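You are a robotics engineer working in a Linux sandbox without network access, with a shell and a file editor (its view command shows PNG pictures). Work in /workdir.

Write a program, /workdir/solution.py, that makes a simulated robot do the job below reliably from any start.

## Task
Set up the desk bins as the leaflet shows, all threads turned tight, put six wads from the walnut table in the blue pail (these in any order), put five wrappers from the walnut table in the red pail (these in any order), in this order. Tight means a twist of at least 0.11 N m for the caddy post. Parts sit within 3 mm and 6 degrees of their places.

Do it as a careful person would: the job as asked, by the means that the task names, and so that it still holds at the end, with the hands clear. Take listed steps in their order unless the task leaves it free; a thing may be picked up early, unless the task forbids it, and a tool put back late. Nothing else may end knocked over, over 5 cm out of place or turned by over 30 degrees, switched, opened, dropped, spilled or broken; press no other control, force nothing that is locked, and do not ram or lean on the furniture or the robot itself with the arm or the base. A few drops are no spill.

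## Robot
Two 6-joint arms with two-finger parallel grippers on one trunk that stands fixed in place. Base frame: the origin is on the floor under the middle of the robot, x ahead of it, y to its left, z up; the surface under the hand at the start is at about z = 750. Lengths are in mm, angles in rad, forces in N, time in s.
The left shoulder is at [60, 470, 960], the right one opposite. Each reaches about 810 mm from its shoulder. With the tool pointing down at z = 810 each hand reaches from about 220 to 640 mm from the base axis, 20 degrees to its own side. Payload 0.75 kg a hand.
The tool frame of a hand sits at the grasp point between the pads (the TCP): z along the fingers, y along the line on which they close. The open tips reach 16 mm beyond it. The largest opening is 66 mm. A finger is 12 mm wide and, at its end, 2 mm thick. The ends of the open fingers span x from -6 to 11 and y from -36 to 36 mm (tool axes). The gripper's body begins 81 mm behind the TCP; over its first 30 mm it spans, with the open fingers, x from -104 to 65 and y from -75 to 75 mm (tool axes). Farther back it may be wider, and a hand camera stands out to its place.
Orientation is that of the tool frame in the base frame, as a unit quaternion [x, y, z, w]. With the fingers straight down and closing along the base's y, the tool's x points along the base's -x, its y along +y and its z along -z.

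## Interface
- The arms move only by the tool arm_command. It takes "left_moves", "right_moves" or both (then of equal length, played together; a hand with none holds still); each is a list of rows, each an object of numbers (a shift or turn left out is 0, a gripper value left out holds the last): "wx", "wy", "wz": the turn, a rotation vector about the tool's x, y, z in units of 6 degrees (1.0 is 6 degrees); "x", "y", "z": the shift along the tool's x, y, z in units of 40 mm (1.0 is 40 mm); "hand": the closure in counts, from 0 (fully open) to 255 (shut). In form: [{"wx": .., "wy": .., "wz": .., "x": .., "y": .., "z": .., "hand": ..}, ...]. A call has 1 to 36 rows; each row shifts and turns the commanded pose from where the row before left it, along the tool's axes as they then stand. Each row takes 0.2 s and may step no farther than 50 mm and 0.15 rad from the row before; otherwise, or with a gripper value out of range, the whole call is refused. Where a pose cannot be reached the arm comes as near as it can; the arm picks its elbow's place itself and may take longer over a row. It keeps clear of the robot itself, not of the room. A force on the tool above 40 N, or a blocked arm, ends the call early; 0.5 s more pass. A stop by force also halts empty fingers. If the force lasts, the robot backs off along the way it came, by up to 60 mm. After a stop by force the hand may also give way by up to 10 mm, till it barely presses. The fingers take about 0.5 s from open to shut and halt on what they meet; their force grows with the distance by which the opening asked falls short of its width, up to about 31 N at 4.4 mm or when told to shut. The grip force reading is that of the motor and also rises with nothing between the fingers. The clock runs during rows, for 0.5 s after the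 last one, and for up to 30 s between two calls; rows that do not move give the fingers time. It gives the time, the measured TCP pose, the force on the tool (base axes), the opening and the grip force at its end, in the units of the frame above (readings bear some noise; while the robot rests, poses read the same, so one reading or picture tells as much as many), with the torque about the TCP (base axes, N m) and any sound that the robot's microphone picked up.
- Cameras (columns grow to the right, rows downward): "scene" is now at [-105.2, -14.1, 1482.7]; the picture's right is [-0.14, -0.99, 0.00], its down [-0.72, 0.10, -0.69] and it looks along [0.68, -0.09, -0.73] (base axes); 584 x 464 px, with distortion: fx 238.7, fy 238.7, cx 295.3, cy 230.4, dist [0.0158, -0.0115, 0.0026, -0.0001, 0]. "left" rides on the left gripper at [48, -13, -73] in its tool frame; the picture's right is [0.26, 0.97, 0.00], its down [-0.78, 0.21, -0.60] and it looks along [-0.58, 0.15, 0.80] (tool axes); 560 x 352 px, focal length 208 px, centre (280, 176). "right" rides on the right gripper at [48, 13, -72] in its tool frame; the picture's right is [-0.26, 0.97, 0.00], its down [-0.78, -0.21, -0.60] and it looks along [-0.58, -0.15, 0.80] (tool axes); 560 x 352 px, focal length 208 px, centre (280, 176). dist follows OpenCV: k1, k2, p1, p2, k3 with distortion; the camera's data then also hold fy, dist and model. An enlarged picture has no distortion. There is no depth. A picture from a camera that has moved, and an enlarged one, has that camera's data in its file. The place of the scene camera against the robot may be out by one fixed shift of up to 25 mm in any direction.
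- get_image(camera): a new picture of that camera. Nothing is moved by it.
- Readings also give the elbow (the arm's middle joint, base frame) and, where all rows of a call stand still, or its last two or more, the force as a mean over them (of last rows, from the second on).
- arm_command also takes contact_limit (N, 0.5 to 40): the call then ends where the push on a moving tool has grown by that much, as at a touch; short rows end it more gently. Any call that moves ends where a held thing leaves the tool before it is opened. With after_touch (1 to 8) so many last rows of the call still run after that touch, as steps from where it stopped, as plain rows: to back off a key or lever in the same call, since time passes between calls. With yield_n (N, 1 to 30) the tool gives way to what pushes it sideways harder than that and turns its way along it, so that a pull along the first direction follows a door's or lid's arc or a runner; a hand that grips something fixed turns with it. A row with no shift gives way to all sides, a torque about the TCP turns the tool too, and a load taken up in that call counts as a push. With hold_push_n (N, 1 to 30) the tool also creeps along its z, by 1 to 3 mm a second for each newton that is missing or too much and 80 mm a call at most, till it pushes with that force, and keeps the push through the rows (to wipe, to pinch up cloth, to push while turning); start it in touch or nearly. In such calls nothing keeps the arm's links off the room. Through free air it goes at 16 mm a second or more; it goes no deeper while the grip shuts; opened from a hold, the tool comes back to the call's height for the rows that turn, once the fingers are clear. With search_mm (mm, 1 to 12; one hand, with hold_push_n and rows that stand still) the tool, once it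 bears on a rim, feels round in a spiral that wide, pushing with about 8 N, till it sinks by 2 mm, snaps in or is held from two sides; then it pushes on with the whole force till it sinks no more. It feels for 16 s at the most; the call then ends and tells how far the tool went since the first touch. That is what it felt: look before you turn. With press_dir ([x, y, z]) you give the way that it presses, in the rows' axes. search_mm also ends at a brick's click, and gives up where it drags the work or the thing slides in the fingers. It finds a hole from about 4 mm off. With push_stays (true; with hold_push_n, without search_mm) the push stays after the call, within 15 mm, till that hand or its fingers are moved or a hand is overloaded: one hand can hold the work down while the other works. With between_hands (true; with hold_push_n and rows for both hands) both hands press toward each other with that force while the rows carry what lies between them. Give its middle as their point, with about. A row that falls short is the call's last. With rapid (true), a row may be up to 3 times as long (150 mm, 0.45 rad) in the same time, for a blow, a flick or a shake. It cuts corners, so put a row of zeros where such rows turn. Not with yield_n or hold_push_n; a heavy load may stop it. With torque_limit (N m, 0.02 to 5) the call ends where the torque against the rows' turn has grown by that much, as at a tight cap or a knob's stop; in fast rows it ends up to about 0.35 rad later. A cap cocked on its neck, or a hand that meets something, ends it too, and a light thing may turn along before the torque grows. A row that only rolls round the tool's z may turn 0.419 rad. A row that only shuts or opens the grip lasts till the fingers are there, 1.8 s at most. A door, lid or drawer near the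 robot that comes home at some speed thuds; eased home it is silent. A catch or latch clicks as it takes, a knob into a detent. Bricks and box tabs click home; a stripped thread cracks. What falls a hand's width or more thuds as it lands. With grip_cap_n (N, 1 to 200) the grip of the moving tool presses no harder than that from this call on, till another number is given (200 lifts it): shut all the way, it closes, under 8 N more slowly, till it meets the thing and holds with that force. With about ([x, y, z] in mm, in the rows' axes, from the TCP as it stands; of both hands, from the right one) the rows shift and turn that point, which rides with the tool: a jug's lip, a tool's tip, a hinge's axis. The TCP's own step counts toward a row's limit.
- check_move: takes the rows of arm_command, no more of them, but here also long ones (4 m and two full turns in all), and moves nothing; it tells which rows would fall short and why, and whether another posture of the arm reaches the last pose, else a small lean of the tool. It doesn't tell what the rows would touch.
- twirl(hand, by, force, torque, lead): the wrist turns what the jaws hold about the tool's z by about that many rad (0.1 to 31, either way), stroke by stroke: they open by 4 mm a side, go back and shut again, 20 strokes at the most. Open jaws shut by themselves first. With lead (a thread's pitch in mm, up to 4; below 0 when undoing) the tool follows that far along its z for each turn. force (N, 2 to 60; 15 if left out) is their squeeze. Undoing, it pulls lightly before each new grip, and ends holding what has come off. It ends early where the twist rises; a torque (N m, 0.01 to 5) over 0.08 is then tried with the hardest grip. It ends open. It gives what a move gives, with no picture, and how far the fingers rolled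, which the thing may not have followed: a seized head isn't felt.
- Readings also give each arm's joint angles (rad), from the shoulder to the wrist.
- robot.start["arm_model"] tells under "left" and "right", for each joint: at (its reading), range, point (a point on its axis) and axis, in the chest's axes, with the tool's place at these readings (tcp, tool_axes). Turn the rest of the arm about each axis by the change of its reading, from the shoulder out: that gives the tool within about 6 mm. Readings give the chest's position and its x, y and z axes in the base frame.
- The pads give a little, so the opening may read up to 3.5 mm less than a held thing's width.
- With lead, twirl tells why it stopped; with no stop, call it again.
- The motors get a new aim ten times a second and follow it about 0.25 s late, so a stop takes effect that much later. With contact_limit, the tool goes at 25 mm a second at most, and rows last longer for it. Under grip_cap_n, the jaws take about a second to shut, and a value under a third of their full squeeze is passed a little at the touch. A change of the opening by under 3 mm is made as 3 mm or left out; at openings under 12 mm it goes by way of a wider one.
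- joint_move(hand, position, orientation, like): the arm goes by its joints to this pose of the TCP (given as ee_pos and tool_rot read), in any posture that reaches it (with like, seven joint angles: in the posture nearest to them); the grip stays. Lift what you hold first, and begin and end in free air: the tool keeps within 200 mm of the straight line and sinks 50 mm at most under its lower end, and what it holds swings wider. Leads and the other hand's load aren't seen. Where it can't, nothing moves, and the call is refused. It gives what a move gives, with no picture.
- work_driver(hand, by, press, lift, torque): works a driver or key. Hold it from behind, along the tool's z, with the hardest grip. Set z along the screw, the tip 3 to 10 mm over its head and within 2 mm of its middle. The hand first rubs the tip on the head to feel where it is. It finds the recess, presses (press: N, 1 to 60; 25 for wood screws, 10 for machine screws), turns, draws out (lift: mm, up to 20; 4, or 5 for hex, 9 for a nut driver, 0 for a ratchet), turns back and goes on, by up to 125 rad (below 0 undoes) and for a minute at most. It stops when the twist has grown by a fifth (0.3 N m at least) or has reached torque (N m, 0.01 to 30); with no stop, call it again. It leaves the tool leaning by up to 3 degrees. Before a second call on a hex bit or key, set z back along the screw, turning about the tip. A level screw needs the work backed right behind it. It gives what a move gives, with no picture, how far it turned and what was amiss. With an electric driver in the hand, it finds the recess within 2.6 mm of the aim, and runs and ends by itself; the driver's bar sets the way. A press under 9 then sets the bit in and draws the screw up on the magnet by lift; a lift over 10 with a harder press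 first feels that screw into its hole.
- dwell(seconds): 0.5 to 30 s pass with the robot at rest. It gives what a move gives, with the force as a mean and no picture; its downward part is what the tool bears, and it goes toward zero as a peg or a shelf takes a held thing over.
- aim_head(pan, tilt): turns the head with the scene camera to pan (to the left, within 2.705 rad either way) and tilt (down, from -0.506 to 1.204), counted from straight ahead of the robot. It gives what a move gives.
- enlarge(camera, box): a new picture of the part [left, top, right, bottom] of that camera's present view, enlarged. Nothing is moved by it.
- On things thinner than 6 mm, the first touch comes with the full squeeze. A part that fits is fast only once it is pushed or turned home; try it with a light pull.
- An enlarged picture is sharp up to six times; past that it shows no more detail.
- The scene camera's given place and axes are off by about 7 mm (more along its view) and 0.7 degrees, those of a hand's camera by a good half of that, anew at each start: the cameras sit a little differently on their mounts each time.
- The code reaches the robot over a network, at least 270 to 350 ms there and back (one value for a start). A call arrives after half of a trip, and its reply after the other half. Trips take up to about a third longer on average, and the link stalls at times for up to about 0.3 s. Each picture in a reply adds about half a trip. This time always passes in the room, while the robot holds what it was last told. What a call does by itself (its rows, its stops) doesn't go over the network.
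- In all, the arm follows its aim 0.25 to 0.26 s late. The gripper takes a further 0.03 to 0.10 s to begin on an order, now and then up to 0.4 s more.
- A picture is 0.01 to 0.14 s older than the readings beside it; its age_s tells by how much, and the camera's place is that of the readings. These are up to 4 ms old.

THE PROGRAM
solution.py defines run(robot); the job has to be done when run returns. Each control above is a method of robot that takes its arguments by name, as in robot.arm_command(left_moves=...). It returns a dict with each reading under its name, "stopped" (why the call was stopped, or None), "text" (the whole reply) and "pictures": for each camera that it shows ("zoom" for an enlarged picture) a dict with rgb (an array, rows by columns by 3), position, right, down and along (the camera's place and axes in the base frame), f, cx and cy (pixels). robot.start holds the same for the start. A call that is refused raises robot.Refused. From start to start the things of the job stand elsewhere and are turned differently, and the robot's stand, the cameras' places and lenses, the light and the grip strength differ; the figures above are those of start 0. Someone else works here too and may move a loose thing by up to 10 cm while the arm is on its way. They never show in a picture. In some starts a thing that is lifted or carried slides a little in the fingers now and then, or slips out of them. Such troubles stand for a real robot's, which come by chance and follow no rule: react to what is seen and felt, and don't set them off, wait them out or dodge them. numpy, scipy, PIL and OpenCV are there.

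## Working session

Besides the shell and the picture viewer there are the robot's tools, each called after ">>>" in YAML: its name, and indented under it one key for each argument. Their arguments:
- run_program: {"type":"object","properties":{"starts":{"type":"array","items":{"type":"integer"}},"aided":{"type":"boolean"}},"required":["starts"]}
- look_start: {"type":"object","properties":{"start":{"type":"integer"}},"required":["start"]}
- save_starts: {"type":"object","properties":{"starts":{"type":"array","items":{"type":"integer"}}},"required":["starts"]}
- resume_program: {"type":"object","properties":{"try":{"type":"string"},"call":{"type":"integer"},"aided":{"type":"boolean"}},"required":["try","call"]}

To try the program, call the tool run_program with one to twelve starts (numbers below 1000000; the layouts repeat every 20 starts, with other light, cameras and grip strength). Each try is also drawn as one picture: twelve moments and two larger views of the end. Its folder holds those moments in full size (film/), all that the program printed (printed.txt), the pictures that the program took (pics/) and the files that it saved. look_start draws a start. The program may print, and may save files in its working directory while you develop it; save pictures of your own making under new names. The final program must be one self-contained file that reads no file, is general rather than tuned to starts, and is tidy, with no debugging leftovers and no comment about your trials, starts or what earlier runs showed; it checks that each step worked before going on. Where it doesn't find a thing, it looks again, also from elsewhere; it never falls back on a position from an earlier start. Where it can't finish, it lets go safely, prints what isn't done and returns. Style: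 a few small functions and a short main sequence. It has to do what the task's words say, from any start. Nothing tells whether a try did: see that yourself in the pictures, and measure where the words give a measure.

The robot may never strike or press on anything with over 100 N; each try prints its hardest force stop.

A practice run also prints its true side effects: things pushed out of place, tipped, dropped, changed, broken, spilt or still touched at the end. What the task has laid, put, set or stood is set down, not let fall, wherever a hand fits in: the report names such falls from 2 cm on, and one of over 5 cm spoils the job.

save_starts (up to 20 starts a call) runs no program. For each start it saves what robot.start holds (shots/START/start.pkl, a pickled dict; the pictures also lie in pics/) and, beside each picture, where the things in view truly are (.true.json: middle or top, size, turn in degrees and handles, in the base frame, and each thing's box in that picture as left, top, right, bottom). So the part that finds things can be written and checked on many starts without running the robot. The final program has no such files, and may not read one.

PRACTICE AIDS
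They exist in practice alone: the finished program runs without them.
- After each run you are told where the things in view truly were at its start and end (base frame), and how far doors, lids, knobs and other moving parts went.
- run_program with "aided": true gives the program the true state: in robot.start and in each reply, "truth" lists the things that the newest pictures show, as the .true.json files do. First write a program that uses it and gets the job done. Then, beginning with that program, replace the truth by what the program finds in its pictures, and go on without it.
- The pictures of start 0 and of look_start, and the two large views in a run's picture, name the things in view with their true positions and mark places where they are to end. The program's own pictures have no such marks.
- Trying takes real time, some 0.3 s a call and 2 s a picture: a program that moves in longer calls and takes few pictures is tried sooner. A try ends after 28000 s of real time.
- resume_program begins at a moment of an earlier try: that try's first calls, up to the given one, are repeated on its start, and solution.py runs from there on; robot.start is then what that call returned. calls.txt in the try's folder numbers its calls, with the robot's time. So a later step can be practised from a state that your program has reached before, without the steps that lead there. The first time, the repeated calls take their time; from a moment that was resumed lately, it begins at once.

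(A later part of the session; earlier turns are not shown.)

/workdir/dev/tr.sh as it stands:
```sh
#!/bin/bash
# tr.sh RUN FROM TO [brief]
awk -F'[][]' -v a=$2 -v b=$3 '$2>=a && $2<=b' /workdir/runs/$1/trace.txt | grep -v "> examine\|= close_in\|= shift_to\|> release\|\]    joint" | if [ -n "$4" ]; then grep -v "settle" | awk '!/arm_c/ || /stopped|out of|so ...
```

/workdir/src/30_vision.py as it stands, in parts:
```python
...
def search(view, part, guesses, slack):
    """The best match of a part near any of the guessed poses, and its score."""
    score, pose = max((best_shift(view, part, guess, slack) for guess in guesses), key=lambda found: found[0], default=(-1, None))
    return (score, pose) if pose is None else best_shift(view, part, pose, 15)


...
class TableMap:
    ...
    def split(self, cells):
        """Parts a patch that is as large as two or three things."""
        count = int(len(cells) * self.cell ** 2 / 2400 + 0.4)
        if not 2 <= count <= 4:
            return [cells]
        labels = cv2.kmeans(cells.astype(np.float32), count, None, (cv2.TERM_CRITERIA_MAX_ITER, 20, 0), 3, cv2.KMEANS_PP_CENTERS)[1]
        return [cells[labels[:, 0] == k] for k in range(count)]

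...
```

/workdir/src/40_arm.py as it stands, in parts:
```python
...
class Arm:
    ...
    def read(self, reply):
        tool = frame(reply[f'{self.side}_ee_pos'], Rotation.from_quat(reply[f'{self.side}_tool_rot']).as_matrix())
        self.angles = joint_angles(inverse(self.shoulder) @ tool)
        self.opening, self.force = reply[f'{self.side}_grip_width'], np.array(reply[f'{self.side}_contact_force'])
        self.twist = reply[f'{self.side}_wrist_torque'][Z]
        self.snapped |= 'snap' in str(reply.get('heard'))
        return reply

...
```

```bash
cd /workdir && dev/tr.sh 058_start48 231 272 | grep arm_c | cut -c1-150; echo; dev/tr.sh 058_start53 225 320 | grep -v "fit post\|trim\|weigh" | cut -c1-170
```

```text
[232] arm_c r n=4 p=[367.6 -7.8 866.1] F=[-0.1 1. 6.3] w=20.7 T=0.0 t=463.7
[233] arm_c r n=2 p=[367.6 -8. 866.1] F=[4.6 7.6 4.8] w=20.7 T=0.01 t=465.1
[234] arm_c r n=20 {'torque_limit': 0.06} p=[367.1 -9.4 865.1] F=[0.3 1.9 0.7] w=20.7 T=0.03 t=472.7
[235] arm_c r n=1 p=[367.2 -9.2 865.1] F=[ 2.1 2. -0.2] w=35.7 T=0.02 t=473.9
[236] arm_c r n=16 p=[366.9 -10.3 863.5] F=[-0.5 -0.3 -0.8] w=35.7 T=0.03 t=478.0
[237] arm_c r n=1 p=[366.1 -9.7 863.7] F=[-1.3 -1.1 0.7] w=20.7 T=-0.02 t=479.3
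[238] arm_c r n=21 {'torque_limit': 0.06} p=[366.9 -10.4 863.8] F=[-2.4 -3.9 -0.3] w=20.7 T=0.03 t=485.6
[239] arm_c r n=1 p=[366.9 -10.3 863.9] F=[-2.2 -3.1 -1.1] w=35.7 T=0.01 t=486.9
[240] arm_c r n=16 p=[367.1 -9.8 863.5] F=[ 1.6 3.4 -0.1] w=35.7 T=0.0 t=490.9
[241] arm_c r n=1 p=[367.1 -9.7 863.6] F=[0.5 0.3 0.2] w=20.7 T=-0.01 t=492.1
[242] arm_c r n=21 {'torque_limit': 0.06} p=[366.1 -10.5 862.9] F=[-1.9 -3.1 0. ] w=20.7 T=0.05 t=500.0
[243] arm_c r n=1 p=[366.5 -9.8 865. ] F=[-2.3 -3.5 -1.3] w=35.7 T=0.02 t=501.3
[244] arm_c r n=16 p=[366.3 -10. 863.5] F=[ 0.5 0.4 -0.1] w=35.7 T=-0.01 t=505.4
[245] arm_c r n=1 p=[366.7 -10.2 863.7] F=[-1.8 -3.2 1.4] w=20.6 T=0.02 t=506.6
[246] arm_c r n=21 {'torque_limit': 0.06} p=[366.1 -10. 862.8] F=[-0.5 -1. -0.2] w=20.6 T=0.02 t=514.9
[247] arm_c r n=1 p=[366. -10.3 863. ] F=[-1.4 -2.4 -1.1] w=35.6 T=0.01 t=516.2
[248] arm_c r n=16 p=[366.9 -9.9 864.3] F=[-2.4 -4.8 -1.9] w=35.6 T=-0.01 t=520.2
[249] arm_c r n=1 p=[367.1 -9.9 864.4] F=[ 0.6 1.3 -0.2] w=20.6 T=-0.01 t=521.5
[250] arm_c r n=21 {'torque_limit': 0.06} p=[365.7 -9.7 863.6] F=[-1.2 -0.7 -0.2] w=20.6 T=-0.13 t=526.7 stopped in row 12 (right hand): the torque gr
[251] arm_c r n=5 p=[365.9 -9.7 863.6] F=[-3.6 -5.9 11.9] w=20.6 T=-0.07 t=528.6
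[252] arm_c r n=2 p=[365.9 -9.7 863.6] F=[-4.5 -5.3 13.2] w=20.6 T=0.16 t=529.8
[253] arm_c r n=2 p=[365.8 -9.6 863.5] F=[-0.8 -0.2 13.9] w=20.6 T=0.14 t=531.1
[254] arm_c r n=3 p=[365.8 -9.6 863.5] F=[-1. -0.5 14.1] w=20.6 T=0.1 t=532.6
[255] arm_c r n=3 p=[365.8 -9.6 863.5] F=[ 0.6 -1.3 13.7] w=20.6 T=0.18 t=534.0
[256] arm_c r n=3 p=[365.7 -9.5 863.5] F=[-0.4 -1.3 14.3] w=20.6 T=0.21 t=535.5
[257] arm_c r n=3 p=[365.7 -9.5 863.5] F=[-0.7 -0.3 12.7] w=20.6 T=0.23 t=537.0
[258] arm_c r n=3 p=[365.7 -9.4 863.5] F=[-2.2 -2.2 12.1] w=20.6 T=0.23 t=538.4
[259] arm_c r n=3 p=[365.6 -9.4 863.5] F=[ 0.4 0.4 13.1] w=20.6 T=0.19 t=540.0
[260] arm_c r n=3 p=[365.7 -9.2 863.4] F=[ 2.3 3.8 14.9] w=20.6 T=0.2 t=541.4
[261] arm_c r n=3 p=[365.6 -9.2 863.3] F=[-1.1 -1.5 11.1] w=20.7 T=0.19 t=542.9
[262] arm_c r n=3 p=[365.5 -9.2 863.1] F=[-1.2 -1.1 11.4] w=20.7 T=0.26 t=544.3
[263] arm_c r n=3 p=[365.3 -9.6 863.2] F=[-0.1 -1. 12.1] w=20.7 T=0.31 t=545.8
[264] arm_c r n=3 p=[365.3 -9.6 863. ] F=[ 2.9 3.4 13.5] w=20.7 T=0.28 t=547.2
[265] arm_c r n=3 p=[365.2 -9.6 862.9] F=[-0.1 -0.5 12.3] w=20.7 T=0.35 t=548.7
[266] arm_c r n=2 p=[365.2 -9.4 862.9] F=[-2.1 -3.1 0.1] w=20.7 T=0.32 t=549.9
[267] arm_c r n=1 p=[365.2 -9.4 862.9] F=[-0.1 -2. 0.2] w=20.7 T=0.3 t=551.0
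[268] arm_c r n=1 p=[365. -9.7 862.8] F=[-3.9 -6.6 -1.1] w=46.8 T=0.0 t=552.2
[269] arm_c r n=4 p=[364. -10.6 901.5] F=[ 0.3 -0.1 -2.9] w=46.8 T=0.0 t=553.9
[270] arm_c r n=18 p=[ 294. -521.1 1082.3] F=[ 1.8 -0.4 2.5] w=46.8 T=0.0 t=558.4

[225] fit caddy <[341.9 -1.4 750.5] y-90.4 t0.2> d [-0.4 0.2 0.5 -0.2 -0.1 -0.1] share 0.94
[226] arm_c r n=6 p=[156.5 6.3 962.3] F=[ 1. -6.6 -0.6] w=66.0 T=0.06 t=433.9
[227] fit caddy <[342.6 -0.9 750.3] y-90.4 t0.5> d [ 0.2 0.7 0.3 -0. -0.5 -0. ] share 0.84
[228] arm_c r n=16 p=[327.5 -11.8 994.5] F=[4. 4.6 1.4] w=66.0 T=0.04 t=438.5
[229] fit caddy <[341.6 -1.5 750.7] y-90.3 t0.3> d [-0.7 0.1 0.7 -0.1 -0.3 0. ] share 0.97
[230] arm_c r n=15 p=[ 283.5 -518.7 1082.7] F=[ 3.8 -0.7 2.3] w=66.0 T=0.02 t=443.0
[231] checkpoint calibrate the arms 231
[231] STEP screw the post tight
[231] > pick_for post . right a(12, 4, 4)
[231] > close_in right post . <[ 0. 0. 92.] y-45.0 t0.0>
[232] arm_c r n=18 p=[ 443.2 -474.4 915.6] F=[ 0.2 -0.5 2.5] w=66.0 T=0.02 t=448.6
[233] = examine right post -> True 0.0s
[234] arm_c r n=1 p=[ 442.9 -474. 914.9] F=[ 0.7 -0.4 1.6] w=46.1 T=-0.01 t=450.2
[235] arm_c r n=3 p=[ 441.7 -473.7 880.6] F=[1. 0.4 2.5] w=46.1 T=0.0 t=451.7
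[235] settle [ 0.8 -0.4 1.9 -0. -0. -0.3] -> [ 0.8 -0.4 1.9 -0. -0. -0.3] 0
[236] arm_c r n=5 {'contact_limit': 10} p=[ 439.9 -473.5 851.6] F=[ 0.4 -0.3 1.4] w=46.1 T=-0.01 t=453.8
[237] arm_c r n=1 {'grip_cap_n': 200} p=[ 439.6 -473.6 851. ] F=[0.1 0.1 6.8] w=20.7 T=-0.01 t=455.0
[238] arm_c r n=5 p=[ 437.8 -473.7 865.1] F=[ 0.4 0.8 -3.9] w=20.7 T=0.01 t=456.8
[239] arm_c r n=6 p=[ 438.1 -474. 916.7] F=[ 0.2 0.1 -4. ] w=20.7 T=0.0 t=458.9
[239] > put_in right <[356.3 -1.7 766. ] y79.6 t0.0> 19
[240] arm_c r n=19 p=[350.6 12.1 894.2] F=[-4.9 -7.7 -1.1] w=20.7 T=0.0 t=463.5
[244] fit caddy <[342.2 -1.4 750. ] y-90.3 t0.0> d [-0.1 0.2 0. 0. 0. 0. ] share 0.95
[245] arm_c r n=2 p=[354.7 10. 882.8] F=[1. 0.9 0.7] w=20.7 T=-0.02 t=466.8
[246] arm_c r n=11 p=[352.9 10.1 882.9] F=[-2.4 -4.5 -1.5] w=20.7 T=0.0 t=469.9
[246] settle [ 2.4 0.4 -1.4 -0.2 -0. -0.2] -> [ 0.6 0.5 -1.3 -0.3 0.2 -0.1] 1
[247] arm_c r n=4 p=[352.4 9.5 871.8] F=[ 4.4 8. -0.2] w=20.7 T=0.01 t=471.6
[248] arm_c r n=2 p=[351.8 8.7 867.1] F=[ 2.3 4.1 -2. ] w=20.7 T=0.02 t=472.8
[250] is_down post True 8.7<17.5 [-1. -1.3 8.6 0.2 0.2 0. ] w 20.7
[250] = put_in right <[356.3 -1.7 766. ] y79.6 t0.0> 19 -> <[356.2 -1.5 766. ] y79.7 t0.0> 0.6s
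[251] arm_c r n=4 p=[352. 9. 865.8] F=[-0.9 -0.7 1.1] w=20.7 T=0.0 t=475.6
[252] arm_c r n=2 p=[352. 9.1 863.8] F=[-1.8 -3.4 0.4] w=20.7 T=0.01 t=476.9
[252] > screw_tight right
[253] arm_c r n=20 {'torque_limit': 0.06} p=[351.4 8.2 861. ] F=[-2.5 -4.6 -0.7] w=20.7 T=0.04 t=483.0
[254] arm_c r n=1 p=[351.4 8.2 860.9] F=[ 0.3 -1.3 0.7] w=35.7 T=-0.01 t=484.4
[255] arm_c r n=16 p=[350.9 7.8 860.6] F=[-1.8 -2.5 0.9] w=35.7 T=0.0 t=488.4
[256] arm_c r n=1 p=[350.7 8.2 860.6] F=[1. 2.4 3.7] w=20.7 T=-0.01 t=489.6
[257] arm_c r n=21 {'torque_limit': 0.06} p=[352. 8.2 859.1] F=[-1.9 -3.6 0.6] w=20.7 T=0.03 t=496.7
[258] arm_c r n=1 p=[351.9 8. 859.1] F=[-4.2 -7.1 -0.3] w=35.7 T=0.0 t=497.9
[259] arm_c r n=16 p=[351.8 8.3 858.8] F=[ 0.4 -1.1 0.5] w=35.7 T=0.0 t=501.9
[260] arm_c r n=1 p=[351.2 8.7 859.1] F=[0.1 0.2 1.6] w=20.7 T=-0.04 t=503.1
[261] arm_c r n=21 {'torque_limit': 0.06} p=[350.9 7.4 857.9] F=[-3.6 -6. 0.5] w=20.7 T=0.07 t=511.3
[262] arm_c r n=1 p=[351.7 8.2 857.8] F=[0.8 0.8 0.9] w=35.7 T=0.0 t=512.3
[263] arm_c r n=16 p=[351.3 7.5 857.1] F=[-1. -1.6 0.7] w=35.7 T=0.03 t=516.3
[264] arm_c r n=1 p=[351.1 8.1 857.2] F=[2.5 3.8 3.5] w=20.6 T=-0.02 t=517.5
[265] arm_c r n=21 {'torque_limit': 0.06} p=[350.9 7.8 856.6] F=[-3.6 -7.2 0.8] w=20.6 T=0.06 t=523.0
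[266] arm_c r n=1 p=[351. 7.8 856.6] F=[ 0.2 -0.3 0.1] w=35.5 T=-0.02 t=524.2
[267] arm_c r n=16 p=[351.3 7.4 854.9] F=[ 2.8 4.1 -0.1] w=35.5 T=-0.01 t=528.2
[268] arm_c r n=1 p=[350.9 7.7 855. ] F=[ 1.4 1.6 -0.5] w=20.6 T=-0.02 t=529.4
[269] arm_c r n=21 {'torque_limit': 0.06} p=[349.4 7.4 855.5] F=[-3.3 -5.7 0.3] w=20.7 T=-0.03 t=533.3 stopped in row 9 (right hand): the torque grew by the amount asked
[269] > tighten right 0.05
[270] arm_c r n=5 p=[350.6 7.2 854.3] F=[ 1.3 1.4 13.1] w=20.6 T=-0.02 t=535.1
[271] arm_c r n=3 p=[350.6 7.2 854.3] F=[-1.4 -3.3 11.3] w=20.6 T=0.14 t=536.5
[272] arm_c r n=3 p=[350.6 7.2 854.3] F=[-2.3 -3.7 11.2] w=20.6 T=0.14 t=538.0
[273] arm_c r n=2 p=[350.6 7.2 854.3] F=[-1.7 -3.3 11.7] w=20.6 T=0.18 t=539.2
[274] arm_c r n=2 p=[350.6 7.2 854.3] F=[ 0.9 1.7 13.3] w=20.6 T=0.21 t=540.4
[275] arm_c r n=2 p=[350.6 7.2 854.3] F=[-2.7 -2.6 10.3] w=20.6 T=0.21 t=541.6
[276] arm_c r n=2 p=[350.6 7.2 854.3] F=[-2.6 -4.1 10. ] w=20.6 T=0.19 t=542.8
[277] arm_c r n=2 p=[350.6 7.2 854.3] F=[ 1.1 2.7 12.8] w=20.6 T=0.21 t=544.0
[278] arm_c r n=2 p=[350.6 7.2 854.3] F=[ 1.8 1.8 11.5] w=20.6 T=0.27 t=545.2
[279] arm_c r n=2 p=[350.6 7.1 854.1] F=[ 1.5 2.4 11.8] w=20.6 T=0.21 t=546.5
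[280] arm_c r n=3 p=[350.6 7.1 854. ] F=[-1.2 -1.5 10.6] w=20.7 T=0.24 t=547.9
[281] arm_c r n=3 p=[350.6 7.1 853.8] F=[-1.5 -4.6 9.8] w=20.7 T=0.24 t=549.3
[282] arm_c r n=3 p=[350.4 7.1 853.8] F=[-1.7 -3.4 9.6] w=20.7 T=0.31 t=550.8
[283] arm_c r n=3 p=[350.4 6.9 853.7] F=[-1.5 -3.8 8.1] w=20.7 T=0.37 t=552.2
[284] arm_c r n=1 p=[350.4 7.1 853.7] F=[-2.5 -5.2 3.8] w=20.7 T=0.33 t=553.2
[284] = tighten right 0.05 -> 0.24 0.0s
[285] arm_c r n=1 p=[350.4 7.1 853.8] F=[-3.7 -7. -0.2] w=20.7 T=0.3 t=554.2
[286] arm_c r n=1 p=[350.4 7.1 853.8] F=[-3.6 -4.3 0.2] w=46.8 T=0.03 t=555.5
[287] arm_c r n=4 p=[349.7 6.6 888. ] F=[ 0.5 1.9 -2.6] w=46.8 T=0.03 t=557.1
[288] arm_c r n=19 p=[ 284.1 -517.3 1075.7] F=[ 3.1 -0.7 1.6] w=46.8 T=0.01 t=561.7
[293] fit caddy <[340. -6.3 750. ] y-87.8 t0.0> d [-2.2 -4.8 0. 0. 0. 2.6] share 0.93
[294] ## trouble mount_post : the post has not stayed in its seat
[294] checkpoint trouble 294
[294] > recover
[298] fit caddy <[340.1 -6.2 750. ] y-87.7 t0.0> d [0.1 0.1 0. 0. 0. 0. ] share 0.94
[299] > pick_for post . right a(12, 4, 4)
[299] > close_in right post . <[ 0. 0. 92.] y30.0 t0.0>
[300] arm_c r n=1 p=[ 279.5 -520. 1075.6] F=[-1.2 0.4 -2.1] w=65.6 T=-0.01 t=570.7
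[301] arm_c r n=28 p=[356.4 7.2 919.4] F=[0. 0.4 2.1] w=65.6 T=-0.03 t=577.2
[302] = examine right post -> False 0.0s
[302] > close_in right post . <[ 0. 0. 92.] y165.0 t0.0>
[303] arm_c r n=31 p=[335.4 4.3 908.4] F=[2.8 4.2 1.4] w=65.6 T=-0.02 t=584.9
[304] = examine right post -> False 0.0s
[304] > close_in right post . <[ 0. 0. 92.] y-45.0 t0.0>
[305] arm_c r n=22 p=[350.9 2.5 906.8] F=[3.4 5.1 0.7] w=65.6 T=-0.02 t=590.6
[306] = examine right post -> True 0.0s
[307] arm_c r n=1 p=[350.9 2.5 904.3] F=[2.7 6.7 1.3] w=46.8 T=-0.01 t=592.3
[308] arm_c r n=3 p=[350.5 5.3 877.5] F=[0.9 1. 2.4] w=46.8 T=0.01 t=593.7
[308] settle [ 0.7 -1. 0.8 -0.1 0.1 0.2] -> [ 0.7 -1. 0.8 -0.1 0.1 0.2] 0
[309] arm_c r n=4 {'contact_limit': 10} p=[350.8 5.5 848.8] F=[-0.1 -0.9 2.2] w=46.8 T=0.03 t=595.7
[310] arm_c r n=1 {'grip_cap_n': 200} p=[350.9 5.5 848.4] F=[-1.7 -3.3 3.7] w=20.6 T=0.0 t=597.5
[311] arm_c r n=6 p=[350. 4.2 855.6] F=[ 2. 1.7 -8.2] w=20.6 T=-0.04 t=599.5
[312] arm_c r n=7 p=[349.9 4.1 902.7] F=[-0.4 -1.4 -7.8] w=20.6 T=0.0 t=601.7
[312] > put_in right <[354.1 -5.6 766. ] y77.3 t0.0> 19
[313] arm_c r n=11 p=[352.3 3.8 895.2] F=[ 1.3 -0.6 9.3] w=20.6 T=-0.06 t=604.8
[317] fit caddy <[339.7 -6. 750. ] y-86.6 t0.0> d [-0.4 0.2 0. 0. 0. 1.1] share 0.08
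[317] ! put_in the caddy is no longer where it was
[317] ## trouble mount_post : the caddy is no longer where it was
[317] checkpoint trouble 317
[317] > recover
[318] arm_c r n=1 p=[352.4 4. 895.2] F=[0.6 0.5 7.3] w=20.6 T=-0.02 t=608.0
```

```bash
cd /workdir && dev/tr.sh 058_start53 293 307 | grep "fit"; grep -h -A1 "fit caddy" runs/058_start*/trace.txt | grep "fit post" | awk '{print $1,$NF}' | tr '\n' ' ' ; W=420 dev/pic.py 058_start53:294,f294,f302 3
```

```text
[293] fit caddy <[340. -6.3 750. ] y-87.8 t0.0> d [-2.2 -4.8 0. 0. 0. 2.6] share 0.93
[294] fit post <[355.5 -6. 766. ] y-87.8 t0.0> d [ 1.4 -0.2 0. 0. 0. -0. ] share 0.48
[294] fit post <[355.5 -6. 766. ] y-87.8 t0.0> d [-2.8 -1.6 0. 0. 0. -0. ] share 0.48
[298] fit caddy <[340.1 -6.2 750. ] y-87.7 t0.0> d [0.1 0.1 0. 0. 0. 0. ] share 0.94
[299] fit post <[362.5 -5.9 758. ] y0.0 t0.0> d [-13. 0.3 0. 0. 0. 0. ] share 0.64
[302] fit post <[362. -6.2 758. ] y0.0 t0.0> d [-0.5 -0.3 0. 0. -0. 0. ] share 0.37
[302] fit post <[340.9 -6.6 758. ] y0.0 t0.0> d [-10.2 -3.7 -0. 0. 0. -0. ] share 0.84
[304] fit post <[337.1 -1. 758. ] y0.0 t0.0> d [-3.8 5.7 -0. -0. 0. -0. ] share 0.52
[304] fit post <[356.1 -5.8 758. ] y0.0 t0.0> d [-1.9 1. 0. 0. -0. 0. ] share 0.85
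[306] fit post <[354.2 -5.7 758. ] y0.0 t0.0> d [-1.9 0.1 -0. -0. 0. -0. ] share 0.64
[277] 0.98 [302] 0.72 [294] 0.48 [299] 0.64 
```

View /tmp/m.png

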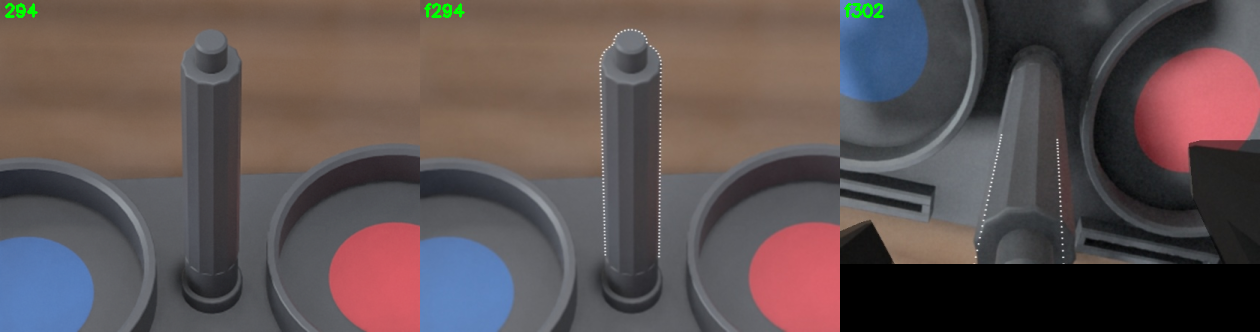

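```bash
cd /workdir && for f in runs/05[78]_*/trace.txt; do grep -B1 "checkpoint \(put the\|lay\|snap the knob\)" $f | grep fit | awk '{printf "%s%s:%s ", substr($3,1,1),substr($4,1,1),$NF}'; echo; done; dev/tr.sh 058_start49 565 594 | grep -v "trim\|weigh" | cut -c1-170; dev/tr.sh 058_start49 225 243 | grep arm_c | cut -c1-170
```

```text
k<:1.00 bp:0.68 rp:0.98 yr:1.00 gr:0.95 rs:1.00 bs:0.99 
k<:1.00 bp:0.84 rp:0.99 yr:0.99 gr:1.00 rs:1.00 bs:0.99 
k<:1.00 bp:0.85 rp:0.89 yr:0.98 gr:0.97 rs:1.00 bs:1.00 
k<:1.00 bp:0.66 rp:0.93 
k<:1.00 bp:0.90 rp:0.91 yr:0.98 gr:1.00 

k<:1.00 bp:0.87 rp:0.97 yr:0.97 gr:0.97 rs:1.00 bs:1.00 


k<:1.00 bp:0.87 rp:0.94 yr:0.99 gr:1.00 rs:1.00 
k<:1.00 bp:0.90 rp:0.98 yr:1.00 gr:0.98 rs:1.00 bs:1.00 
[565] arm_c r n=1 p=[373.5 -91.8 862.9] F=[ 0.1 0. 15. ] w=64.4 T=0.02 t=992.4
[566] arm_c r n=3 p=[373.3 -91.9 862.7] F=[-0.2 0.1 17.1] w=64.4 T=-0.04 t=993.8
[567] arm_c r n=3 p=[373.3 -91.8 861.1] F=[ 3.7 3.7 22. ] w=64.1 T=0.05 t=995.3 heard: snap
[568] arm_c r n=2 p=[373.1 -91.8 861.6] F=[0.8 0.3 3.1] w=64.1 T=-0.02 t=996.5
[568] = snap_home right <[361.3 -86.4 863. ] y-121.2 t0.0> -> True 0.0s
[569] arm_c r n=1 p=[372.2 -91.1 861.8] F=[1.1 1.1 0.8] w=45.0 T=-0.04 t=998.0
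[570] arm_c r n=5 p=[370.8 -92.3 913.1] F=[ 0.3 1. -2.6] w=45.0 T=0.0 t=1000.0
[570] checkpoint snap the green ring home 570
[570] STEP check the owls
[571] arm_c r n=13 p=[ 279.4 -519.2 1081. ] F=[ 3. -0.1 2.3] w=45.0 T=0.01 t=1003.5
[572] > sight_owl blue pail
[573] fit blue pail <[363.7 73.5 758. ] y-91.2 t0.0> d [-0.2 1.1 0. 0. -0. 0. ] share 0.96
[573] = sight_owl blue pail -> True 0.0s
[573] > sight_owl red pail
[574] fit red pail <[362.4 -87.1 758. ] y-91.2 t0.0> d [1.8 0.4 0. 0. 0. 0. ] share 0.99
[574] = sight_owl red pail -> True 0.0s
[574] checkpoint check the owls 574
[574] STEP put the red sign in
[574] > pick_for red sign . right a(1, 4, 4)
[574] > close_in right red sign . <[25. 0. 41.] y-0.0 t56.0>
[575] arm_c r n=1 p=[ 279.2 -519.7 1078. ] F=[0.4 0.6 1.5] w=65.9 T=-0.05 t=1006.9
[576] arm_c r n=15 p=[ 394.2 -548.6 837. ] F=[-2.8 0.9 1.4] w=65.9 T=0.11 t=1010.8
[578] fit red sign <[ 383.1 -456.3 758. ] y-94.7 t0.0> d [-0.3 0.3 -0. 0. -0. -0. ] share 1.00
[578] fit red sign <[ 382.7 -456.3 758. ] y-94.7 t0.0> d [-0.4 0. 0. -0. 0. -0. ] share 0.63
[578] = examine right red sign -> True 0.0s
[579] arm_c r n=1 p=[ 396.7 -549.8 836. ] F=[ 0.1 -0.7 -0.1] w=13.3 T=0.08 t=1013.3
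[580] arm_c r n=3 p=[ 396.7 -519.5 813.4] F=[ 0.9 -0.3 1.5] w=13.3 T=0.12 t=1014.8
[580] settle [-0.9 -0. -0.9 -0.6 -0.1 0.2] -> [-0.9 -0. -0.9 -0.6 -0.1 0.2] 0
[581] arm_c r n=4 {'contact_limit': 10} p=[ 399.6 -497.1 795.7] F=[ 0.5 -0.8 1.4] w=13.3 T=0.11 t=1016.8
[582] arm_c r n=1 {'grip_cap_n': 200} p=[ 398.9 -496.3 795.6] F=[-1.9 0.4 3.2] w=2.9 T=-0.03 t=1018.0
[583] arm_c r n=4 p=[ 399.8 -497.5 810.2] F=[ 3.4 -1.5 -2.9] w=2.9 T=-0.14 t=1019.7
[584] arm_c r n=3 p=[ 399.1 -497.2 833. ] F=[ 3.6 -2.1 -3.5] w=2.9 T=-0.1 t=1021.1
[584] > hook_in right <[286.2 -86. 758. ] y-91.2 t0.0> 13.70
[584] > put_in right <[286.3 -82.1 762.9] y-91.2 t8.0> 13.70
[585] arm_c r n=23 p=[ 411.1 -444.7 951.8] F=[ 0. -0.3 0.6] w=0.0 T=0.0 t=1023.9 heard: thud stopped in row 7 (right hand): the held thing left the tool
[586] arm_c r n=1 p=[ 411.1 -444.7 951.8] F=[-1.2 1.4 -0.1] w=15.8 T=-0.12 t=1025.2
[587] arm_c r n=4 p=[ 404.4 -483. 975. ] F=[ 0.7 -0.1 -3.3] w=15.8 T=-0.1 t=1026.8
[587] ! put_in the red sign has slipped out of the fingers
[587] ! hook_in the red sign has slipped out of the fingers
[587] ## trouble mount_sign red sign : the red sign has slipped out of the fingers
[587] checkpoint trouble 587
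[587] > recover
[588] arm_c r n=15 p=[ 280.4 -519.8 1076.2] F=[ 0.9 -1.7 -2.8] w=15.8 T=0.01 t=1030.7
[593] fit caddy <[348.3 -7.3 750. ] y-91.1 t0.0> d [-0. -0.1 -0. 0. -0. 0. ] share 0.75
[594] fit red sign <[ 366.8 -529.8 758. ] y175.0 t0.0> d [-2.5 0.2 0. 0. -0. -0.4] share 0.65
[594] > pick_for red sign . right a(1, 4, 4)
[594] ! pick_for there is no way to take the red sign
[594] ## trouble mount_sign red sign : there is no way to take the red sign
[594] checkpoint trouble 594
[594] > recover
[225] arm_c r n=28 p=[368.6 -9.6 882.5] F=[ 3.3 5.4 -0.9] w=20.9 T=0.02 t=439.5
[230] arm_c r n=1 p=[366.8 -8.4 879.3] F=[ 3.8 7.5 -0.9] w=20.9 T=0.02 t=443.0
[231] arm_c r n=11 p=[369.2 -6.6 884.5] F=[2.2 2.9 0.5] w=20.9 T=-0.02 t=446.0
[232] arm_c r n=6 p=[369.7 -8.5 870.5] F=[0.7 2.9 1.6] w=20.9 T=0.05 t=448.1
[233] arm_c r n=2 p=[369.7 -8.9 872.2] F=[-0.1 0.7 -0.3] w=20.9 T=0.03 t=449.4
[236] arm_c r n=6 p=[382.4 -2.8 870.2] F=[-7.1 -8. 0. ] w=20.9 T=0.02 t=452.7
[237] arm_c r n=2 p=[382.3 -2.9 868.1] F=[4.1 6.2 0.9] w=20.9 T=-0.01 t=453.9
[238] arm_c r n=20 {'torque_limit': 0.06} p=[380.4 -4.4 863.4] F=[3.3 5.3 0.1] w=20.9 T=0.05 t=458.8
[239] arm_c r n=1 p=[382.3 -4.5 866. ] F=[-5.8 -4.2 -2. ] w=35.6 T=-0.02 t=460.1
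[240] arm_c r n=16 p=[386.5 -7.1 866.5] F=[-0.3 0.2 -1.3] w=35.6 T=0.04 t=464.1
[241] arm_c r n=1 p=[384.9 -5.2 867.6] F=[-4.5 -5. -0.1] w=14.8 T=-0.04 t=465.4
[242] arm_c r n=1 p=[386.7 -5.8 867.7] F=[3.8 4.5 0.9] w=65.9 T=0.03 t=466.9
[243] arm_c r n=4 p=[389.4 -7.8 914.9] F=[-5.1 -6.4 -1.3] w=65.9 T=0.01 t=468.6
```

```bash
cd /workdir && python3 - <<'E'
import glob,re
for f in sorted(glob.glob('runs/0[3-9]*/trace.txt')):
    L=open(f).read().split('\n');out=[];name='';cnt=0
    for i,l in enumerate(L):
        if '> close_in' in l: name=' '.join(l.split()[4:6]).replace(' .','');cnt+=1
        if 'left the tool' in l:
            p=re.search(r'p=\[(.*?)\]',l).group(1).split()
            if float(p[2])>800 or 'wrapper' not in name: out.append(f"{l.split()[0]}#{cnt} {name} z{p[2]} {re.search(r'n=(\d+)',l).group(0)} t={re.search(r't=([\d.]+)',l).group(1)} {'thud' if 'thud' in l else ''}")
    if out or cnt>12: print(f.split('/')[1],cnt,out)
E
```

```text
048_start3 16 []
049_start32 20 []
049_start33 17 []
049_start34 20 []
049_start35 27 []
052_start38 18 []
053_start36 32 []
053_start37 27 []
053_start38 30 []
053_start39 29 []
054_start36 31 []
054_start37 27 []
054_start38 30 []
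054_start39 30 []
055_start36 18 []
055_start37 13 []
055_start38 25 []
055_start39 24 []
056_start40 21 ['[530]#21 yellow ring z929.6 n=4 t=952.2 ']
056_start41 33 ['[324]#15 wad z778.4 n=1 t=558.2 ']
056_start42 17 []
056_start43 21 []
057_start44 27 []
057_start45 42 []
057_start46 38 []
057_start47 43 []
058_start48 109 []
058_start49 21 ['[585]#21 red sign z951.8 n=23 t=1023.9 thud']
058_start51 41 []
058_start53 14 []
058_start54 33 []
058_start55 38 []
```

```bash
cd /workdir && dev/tr.sh 058_start49 216 256 | grep -v "trim\|weigh\|arm_c" | cut -c1-170; dev/tr.sh 058_start54 830 858 | grep -v "trim\|weigh" | awk '!/fit/ || !s[$1 $3]++'| cut -c1-170; grep -n "stopped" runs/058_start5[45]/trace.txt | grep -v "changed by\|torque grew\|left the tool" | cut -c1-250
```

```text
[216] checkpoint calibrate the arms 216
[216] STEP screw the post tight
[216] > pick_for post . right a(12, 4, 4)
[216] > close_in right post . <[ 0. 0. 92.] y-135.0 t0.0>
[218] fit post <[ 453.8 -462. 758. ] y0.0 t0.0> d [-0. 0.3 -0. 0. 0. 0. ] share 0.98
[218] = examine right post -> True 0.0s
[220] settle [ 0.4 1.1 0.5 -0.1 0.1 0.1] -> [ 0.4 1.1 0.5 -0.1 0.1 0.1] 0
[224] > put_in right <[359.8 -1.9 766. ] y159.8 t0.0> 19
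[227] fit post <[358.6 -5.3 789.1] y159.7 t1.4> d [ 2.7 0.7 -2. -0.6 -0.5 0. ] share 0.53
[227] fit post <[360.1 -4.9 787.8] y159.6 t3.2> d [ 3.8 -0.2 -3.2 0.5 -3.7 0. ] share 0.52
[227] fit post <[345.8 -4.9 787.1] y159.7 t2.2> d [ 6.6 7.7 -6.1 5.6 -9.2 -0. ] share 0.42
[227] fit post <[365.3 -0.3 788.4] y159.6 t5.8> d [-7.9 -3.5 -4.4 -2.7 4.9 0. ] share 0.37
[227] fit post <[337.1 -11.8 805.4] y157.1 t22.5> d [15.4 8.8 5.6 0.2 -3.5 0. ] share 0.27
[227] fit post <[388.8 12.5 800.5] y155.1 t32.4> d [-2. 1.2 1.5 2.5 -7.8 -0. ] share 0.43
[229] fit caddy <[345.6 -1.6 750. ] y-90.2 t0.0> d [-0.2 0.2 0. 0. -0. 0.1] share 0.82
[231] settle [-2.8 -1.3 -5.1 -0.4 0.1 0.1] -> [-0.4 0.5 0. -0. -0.3 0.1] 1
[235] fit post <[350.1 -4.2 776.3] y159.8 t0.6> d [-9.4 -0.2 -2.4 0.9 0. 0. ] share 0.45
[235] fit post <[353.7 -1.5 775.1] y159.6 t5.6> d [-6.5 1.4 -3.9 2.6 -5.2 0. ] share 0.67
[235] fit post <[353.4 -1.5 775.1] y159.7 t5.3> d [ 10.5 9.4 -5.5 7.6 -15.7 -0. ] share 0.62
[235] fit post <[358. -0.7 775.6] y159.3 t7.9> d [-19.5 -5.8 -5.8 -2.1 3.4 0. ] share 0.64
[235] fit post <[295.2 -16.7 825. ] y152.1 t43.9> d [-29.7 2.6 38.2 -2.6 19.1 -0. ] share 0.45
[235] fit post <[396. 16.3 793.3] y154.1 t34.2> d [ 0.6 3. 4.9 3.3 -8.7 -0. ] share 0.45
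[235] is_down post True 10.2<17.5 [-5.9 0.2 9.1 2.4 -5.1 -0.2] w 20.9
[235] = put_in right <[359.8 -1.9 766. ] y159.8 t0.0> 19 -> <[359.6 -1.7 766. ] y159.8 t0.0> 0.7s
[237] > screw_tight right
[243] ! screw_tight the fingers have lost the post
[243] ## trouble mount_post : the fingers have lost the post
[243] checkpoint trouble 243
[243] > recover
[249] fit caddy <[346.1 -6.9 750. ] y-89.9 t0.0> d [ 0.4 -5.3 0. 0. 0. 0.2] share 0.82
[249] > close_in right post . <[ 0. 0. 92.] y-75.0 t0.0>
[251] fit post <[364.4 -6.4 766. ] y-89.9 t0.0> d [ 4.4 0.5 0. 0. 0. -0. ] share 0.61
[251] = examine right post -> True 0.0s
[253] settle [ 0.1 -0.2 0.2 0.1 -0.1 0. ] -> [ 0.1 -0.2 0.2 0.1 -0.1 0. ] 0
[255] > screw_tight right
[830] fit blue sign <[273.7 84.7 789.8] y-91.2 t8.6> d [ 0.8 -0.4 -2.1 -0.8 -0.3 0.7] share 0.68
[832] fit caddy <[341.8 -5.4 750. ] y-91.6 t0.0> d [-0.1 -0.1 0. 0. -0. 0.1] share 0.70
[833] arm_c l n=2 p=[266.2 103. 811.4] F=[-2.8 3.3 1.8] w=2.8 T=0.02 t=1384.1
[834] arm_c l n=11 p=[265.9 102.2 812.1] F=[-0.2 1. -0.2] w=2.8 T=-0.01 t=1387.1
[834] settle [ 1. 1.6 -1. -0.1 0. 0.2] -> [ 0.7 0.8 -0.3 0. -0.2 0.1] 1
[835] arm_c l n=4 p=[266.7 97.4 807.7] F=[-3. 3.7 14.1] w=2.8 T=-0.05 t=1388.8
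[836] arm_c l n=3 p=[266.5 96.9 807.5] F=[ 0.6 -0.1 13.8] w=2.8 T=0.02 t=1390.3
[838] fit blue sign <[285.2 66.6 776.1] y-92.5 t9.0> d [-0.2 -0.5 -2.4 0.4 -0.1 -0.6] share 0.95
[838] is_down blue sign False 13.9<12.2 [ 1.6 -5.8 13.2 -1. -0.7 -0.8] w 2.8
[839] arm_c l n=6 p=[265.4 100.6 814.6] F=[ 2.2 -1.7 0. ] w=2.8 T=-0.02 t=1393.4
[840] arm_c l n=4 p=[254.2 111.6 826. ] F=[ 2.3 -1.5 0.2] w=2.8 T=-0.09 t=1395.1
[842] fit blue sign <[272.3 83.1 795. ] y-92.5 t7.6> d [-0.4 0.4 0.5 0.7 -0.5 -0.6] share 0.65
[844] fit caddy <[341.9 -5.5 750. ] y-91.8 t0.0> d [ 0.1 -0.1 0. 0. -0. -0.2] share 0.63
[845] arm_c l n=5 p=[262.5 110.3 812.1] F=[-2.2 0.8 2.8] w=2.8 T=0.04 t=1399.5 left hand out of reach, approached as far as the arm can: row 5 (row 5: joint 6 at its end 
[846] arm_c l n=11 p=[262.2 109.8 816.1] F=[-1.4 1. 2.2] w=2.8 T=0.07 t=1400.6 left hand out of reach, approached as far as the arm can: row 1 (row 1: joint 6 at its end 
[846] settle [ 0.8 -1.9 1.4 3.5 0.2 1.3] -> [ 0.5 -2.2 5.4 1.8 0.1 0.2] 1
[847] arm_c l n=6 p=[264. 110. 809.9] F=[-2.6 1.5 2.4] w=2.8 T=0.08 t=1402.1 left hand out of reach, approached as far as the arm can: row 3 (row 3: joint 6 at its end (1
[848] arm_c l n=4 p=[265.5 111. 807.1] F=[-5.1 6.6 13.8] w=2.8 T=0.43 t=1403.5 left hand out of reach, approached as far as the arm can: row 3 (row 3: joint 6 at its end 
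[850] fit blue sign <[281.5 73.8 784.5] y-91.8 t7.5> d [-2.7 1.5 6.5 -0.2 0. 0.2] share 0.58
[850] is_down blue sign False 53.5<12.2 [ 19.6 32. 18. 54.7 -19.9 22.6] w 2.8
[851] arm_c l n=9 p=[276.7 109.7 819.4] F=[ 3.4 -3.4 15.7] w=2.8 T=-0.26 t=1406.2 the left wrist leant on something, up to 23 N stopped in row 3 (left hand): the force on
[852] arm_c l n=8 p=[272.3 112.7 823.9] F=[ 1.5 -0.5 0.5] w=2.8 T=-0.01 t=1407.7 the left wrist leant on something, up to 40 N hardest press of base, trunk or arm so far:
[852] ! put_in the left arm has no clear way
[852] ! hook_in the left arm has no clear way
[852] ## trouble mount_sign blue sign : the left arm has no clear way
[852] checkpoint trouble 852
[852] > recover
[853] arm_c l n=1 p=[272.2 112.7 823.9] F=[ 0.4 -1.1 -0.2] w=2.8 T=-0.01 t=1409.0 the left wrist leant on something, up to 11 N hardest press of base, trunk or arm so far
[857] fit caddy <[342.3 -5.4 750. ] y-91.8 t0.0> d [ 0.4 0.1 0. 0. 0. -0. ] share 0.58
[858] fit caddy <[342. -5.5 750. ] y-91.9 t0.0> d [-4.5 1.5 0. 0. -0. 0.4] share 0.57
[858] ## trouble in recover: the caddy is not to be seen
[858] ! recover the caddy is not to be seen
[858] > recover
runs/058_start54/trace.txt:87:[77]    arm_c r n=1 {'grip_cap_n': 20} p=[363.4 -20.3 768.8] F=[-3.1 -4.1  2.9] w=37.1 T=0.02 t=140.3 stopped in row 1 (right hand): the force on the tool passed its limit at 40 N (the readings are from after the stop); 
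runs/058_start54/trace.txt:1276:[851]    arm_c l n=9  p=[276.7 109.7 819.4] F=[ 3.4 -3.4 15.7] w=2.8 T=-0.26 t=1406.2 the left wrist leant on something, up to 23 N stopped in row 3 (left hand): the force on the tool passed its limit at 49 N (the read
runs/058_start54/trace.txt:1277:[852]    arm_c l n=8  p=[272.3 112.7 823.9] F=[ 1.5 -0.5  0.5] w=2.8 T=-0.01 t=1407.7 the left wrist leant on something, up to 40 N hardest press of base, trunk or arm so far: 38 N stopped in row 4 (left hand): the arm
runs/058_start55/trace.txt:1205:[795]    arm_c r n=4  p=[ 344.  -388.9  772.5] F=[-2.3 -0.6  6.5] w=34.9 T=0.03 t=1421.9 stopped in row 3 (right hand): the force on the tool passed its limit at 40 N (the readings are from after the stop); the command
```

```bash
cd /workdir && grep -n "STEP put the .* sign" runs/058_start54/trace.txt; grep "is_down.*sign" runs/058_start5[145]/trace.txt | sed 's/ \+/ /g;s/runs.058_start//;s/.trace.txt//'; grep "^\[84[5-8]\].*out of reach" runs/058_start54/trace.txt | cut -c90-420; dev/tr.sh 058_start54 775 816 | grep -v "trim\|weigh" | awk '!/fit/ || !s[$1 $3]++'| cut -c1-150; W=420 dev/pic.py 058_start54:f838,f850,f857 3
```

```text
1141:[762] STEP put the red sign in
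1190:[799] STEP put the blue sign in
51:[698] is_down red sign True 7.3<12.2 [-0.8 -0. 7.2 0. 0.1 0.2] w 2.8
51:[704] is_down red sign True 3.2<9.0 [-0. 0.7 2.9 0.3 -0.3 0.3] w 2.8
51:[752] is_down blue sign True 6.8<12.2 [-1. -0.3 6.7 0.1 -0.1 -0.1] w 2.8
51:[758] is_down blue sign True 1.8<9.0 [-0.5 -0.3 1.7 -0.2 0. 0.1] w 2.8
54:[782] is_down red sign True 6.9<12.2 [ 0.1 0.1 6.8 -0. -0.2 0.3] w 2.8
54:[788] is_down red sign True 1.3<9.0 [ 0. 0. 1.2 -0.1 -0.1 0.3] w 2.8
54:[838] is_down blue sign False 13.9<12.2 [ 1.6 -5.8 13.2 -1. -0.7 -0.8] w 2.8
54:[850] is_down blue sign False 53.5<12.2 [ 19.6 32. 18. 54.7 -19.9 22.6] w 2.8
55:[589] is_down red sign False 15.5<12.2 [ 2. 4.5 14.7 0.9 -0.9 0.6] w 2.9
55:[600] is_down red sign True 7.9<12.2 [ 0.4 1.7 7.8 -0.1 0.1 0.2] w 2.9
55:[606] is_down red sign True 3.7<9.0 [ 0.7 1.6 3.5 0.1 -0.2 0.2] w 2.9
55:[657] is_down blue sign True 7.4<12.2 [-0.5 1. 7.4 0.1 -0. -0.3] w 2.9
55:[663] is_down blue sign True 1.9<9.0 [-0.1 -0.2 1.8 -0.2 0.1 -0.1] w 2.9
 hand out of reach, approached as far as the arm can: row 5 (row 5: joint 6 at its end (1 is at the shoulder); short by 3.0 mm and 0.07 rad)
t hand out of reach, approached as far as the arm can: row 1 (row 1: joint 6 at its end (1 is at the shoulder); short by 3.0 mm and 0.035 rad)
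 hand out of reach, approached as far as the arm can: row 3 (row 3: joint 6 at its end (1 is at the shoulder); short by 5.0 mm and 0.017 rad)
 hand out of reach, approached as far as the arm can: row 3 (row 3: joint 6 at its end (1 is at the shoulder); short by 6.0 mm and 0.017 rad)
[775] fit red sign <[269.5 -90.7 795.3] y-91.2 t7.8> d [ 1. 0.4 2.2 -0.1 -0.4 0.3] share 0.84
[777] fit caddy <[342. -5.4 750. ] y-91.5 t0.0> d [-0.1 -0.2 -0. 0. -0. 0.1] share 0.52
[778] arm_c r n=2 p=[ 272.6 -116.8 817.1] F=[-1.9 -1.6 1.9] w=2.8 T=0.03 t=1303.5
[778] settle [-0.4 0.3 -0.2 -0.1 -0.1 0.1] -> [-0.4 0.3 -0.2 -0.1 -0.1 0.1] 0
[779] arm_c r n=4 p=[ 273.3 -116.8 806.1] F=[-2.4 -0.8 3.2] w=2.8 T=0.01 t=1305.2
[780] arm_c r n=2 p=[ 273.2 -116.9 804.9] F=[0.3 1.2 2. ] w=2.8 T=0.01 t=1306.4
[782] fit red sign <[279.5 -79.8 769.7] y-91.2 t8.0> d [ 0.1 -0.2 -0.5 -0. -0. 0. ] share 1.00
[782] is_down red sign True 6.9<12.2 [ 0.1 0.1 6.8 -0. -0.2 0.3] w 2.8
[782] = put_in right <[279.4 -79.6 762.9] y-91.6 t8.0> 13.70 -> <[279.4 -79.9 762.9] y-91.5 t8.0> 0.4s
[783] arm_c r n=6 p=[ 272.9 -121.5 807. ] F=[ 2.5 2.3 -4.7] w=2.8 T=0.03 t=1309.6
[784] arm_c r n=4 p=[ 272.6 -116.5 806.3] F=[-0.9 0.5 -3.6] w=2.8 T=-0.01 t=1311.3
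[784] = hook_in right <[279.4 -83.5 758. ] y-91.6 t0.0> 13.70 -> <[279.4 -83.8 758. ] y-91.5 t0.0> 0.4s
[785] arm_c r n=4 p=[ 272.7 -115.4 798.4] F=[-1.8 -2.8 2.7] w=2.8 T=0.01 t=1312.9
[786] arm_c r n=2 p=[ 272.7 -115.4 798.5] F=[ 1.9 1.8 -4.3] w=2.8 T=0.1 t=1314.2
[788] fit red sign <[279.5 -83.8 759.2] y-91.2 t0.2> d [ 0.1 -0.4 0.4 0. -0. 0. ] share 1.00
[788] is_down red sign True 1.3<9.0 [ 0. 0. 1.2 -0.1 -0.1 0.3] w 2.8
[789] arm_c r n=1 p=[ 272.7 -115.6 798.6] F=[ 1. 1.6 -2.8] w=2.8 T=0.02 t=1316.2
[790] arm_c r n=1 p=[ 272.3 -115.7 798.6] F=[ 0.5 2.3 -1.7] w=12.9 T=-0.1 t=1317.5
[791] arm_c r n=4 p=[ 270. -153.9 824.7] F=[ 2.5 2.9 -3.5] w=12.9 T=-0.05 t=1319.2
[792] arm_c r n=18 p=[ 277.3 -518. 1074.2] F=[ 0.1 -0.2 -3.1] w=12.9 T=0.02 t=1323.7
[797] fit caddy <[341.9 -5.3 750. ] y-91.7 t0.0> d [-0.1 0.1 0. 0. -0. -0.1] share 0.66
[798] fit blue sign <[ 445.1 -363.7 758. ] y-83.8 t0.0> d [-0.3 0.4 -0. 0. 0. -0.4] share 1.00
[799] fit red sign <[280. -84.3 758. ] y-91.3 t0.0> d [ 0.9 -0.8 0. -0. 0. 0.4] share 1.00
[799] checkpoint put the red sign in 799
[799] STEP put the blue sign in
[799] > pick_for blue sign . right a(1, 4, 4)
[799] > close_in right blue sign . <[25. 0. 41.] y-0.0 t56.0>
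[800] arm_c r n=1 p=[ 278.1 -519.5 1075.2] F=[-2.9 0.4 -2.5] w=66.1 T=-0.02 t=1330.1
[801] arm_c r n=15 p=[ 445.4 -444.6 841.2] F=[-3.5 0.5 1.4] w=66.1 T=0.09 t=1334.0
[803] fit blue sign <[ 445. -363.9 758. ] y-83.9 t0.0> d [-0.1 -0.2 -0. 0. 0. -0. ] share 1.00
[803] = examine right blue sign -> True 0.0s
[804] arm_c r n=1 p=[ 446.4 -444.4 840.6] F=[-4.2 1.5 1.6] w=13.3 T=0.06 t=1336.3
[805] arm_c r n=3 p=[ 444.9 -415.4 816.5] F=[1.2 0. 1.1] w=13.3 T=0.11 t=1337.7
[805] settle [ 0.3 -1. -1.1 -0.2 0.2 0.1] -> [ 0.3 -1. -1.1 -0.2 0.2 0.1] 0
[806] arm_c r n=4 {'contact_limit': 10} p=[ 442. -392. 800.7] F=[ 2.4 -0.8 1.4] w=13.3 T=0.12 t=1339.7
[807] arm_c r n=1 {'grip_cap_n': 200} p=[ 441.9 -391.9 800.5] F=[ 2.1 -1.3 2. ] w=2.8 T=0.11 t=1341.0
[808] arm_c r n=4 p=[ 442.1 -392.6 813.8] F=[ 4.8 -1.6 -3.4] w=2.8 T=-0.08 t=1342.6
[809] arm_c r n=3 p=[ 442.1 -392.8 835.5] F=[ 4.6 -1. -2.9] w=2.8 T=-0.09 t=1344.1
[809] > hand_over right left . <[285.9 -3.7 971. ] y-91.7 t0.0> <[283.8 76.4 758. ] y-91.7 t0.0>
[810] arm_c r n=22 p=[ 276.8 -35.4 1006.7] F=[1.6 2. 0.5] w=2.8 T=0.11 t=1349.5
[812] fit blue sign <[287. -5.2 971.2] y-91.6 t1.1> d [ 0.6 -0.4 3.8 -0.1 -0.7 -0.1] share 0.85
[813] arm_c r n=11 p=[ 276.6 -35.8 1007.3] F=[-1.5 -1.7 -0.6] w=2.8 T=-0.11 t=1353.5
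[814] arm_c r n=11 p=[ 275.9 -34.3 1006. ] F=[-0.8 -0.9 -0.1] w=2.8 T=0.05 t=1356.7
[814] settle [ 0.5 -1.2 0.5 -0.6 -0.9 0.1] -> [-1. -0.1 -0.6 -0.1 -0.1 0.1] 2
[814] > close_in left blue sign . <[-25. 0. 41.] y180.0 t56.0>
[815] arm_c l n=1 p=[ 279.3 520.1 1076.8] F=[-0.3 0.1 -0.4] w=65.8 T=0.01 t=1358.0
[816] arm_c l n=14 p=[ 274.4 72. 1049.8] F=[0. 1.6 0.4] w=65.8 T=-0.15 t=1361.6
```

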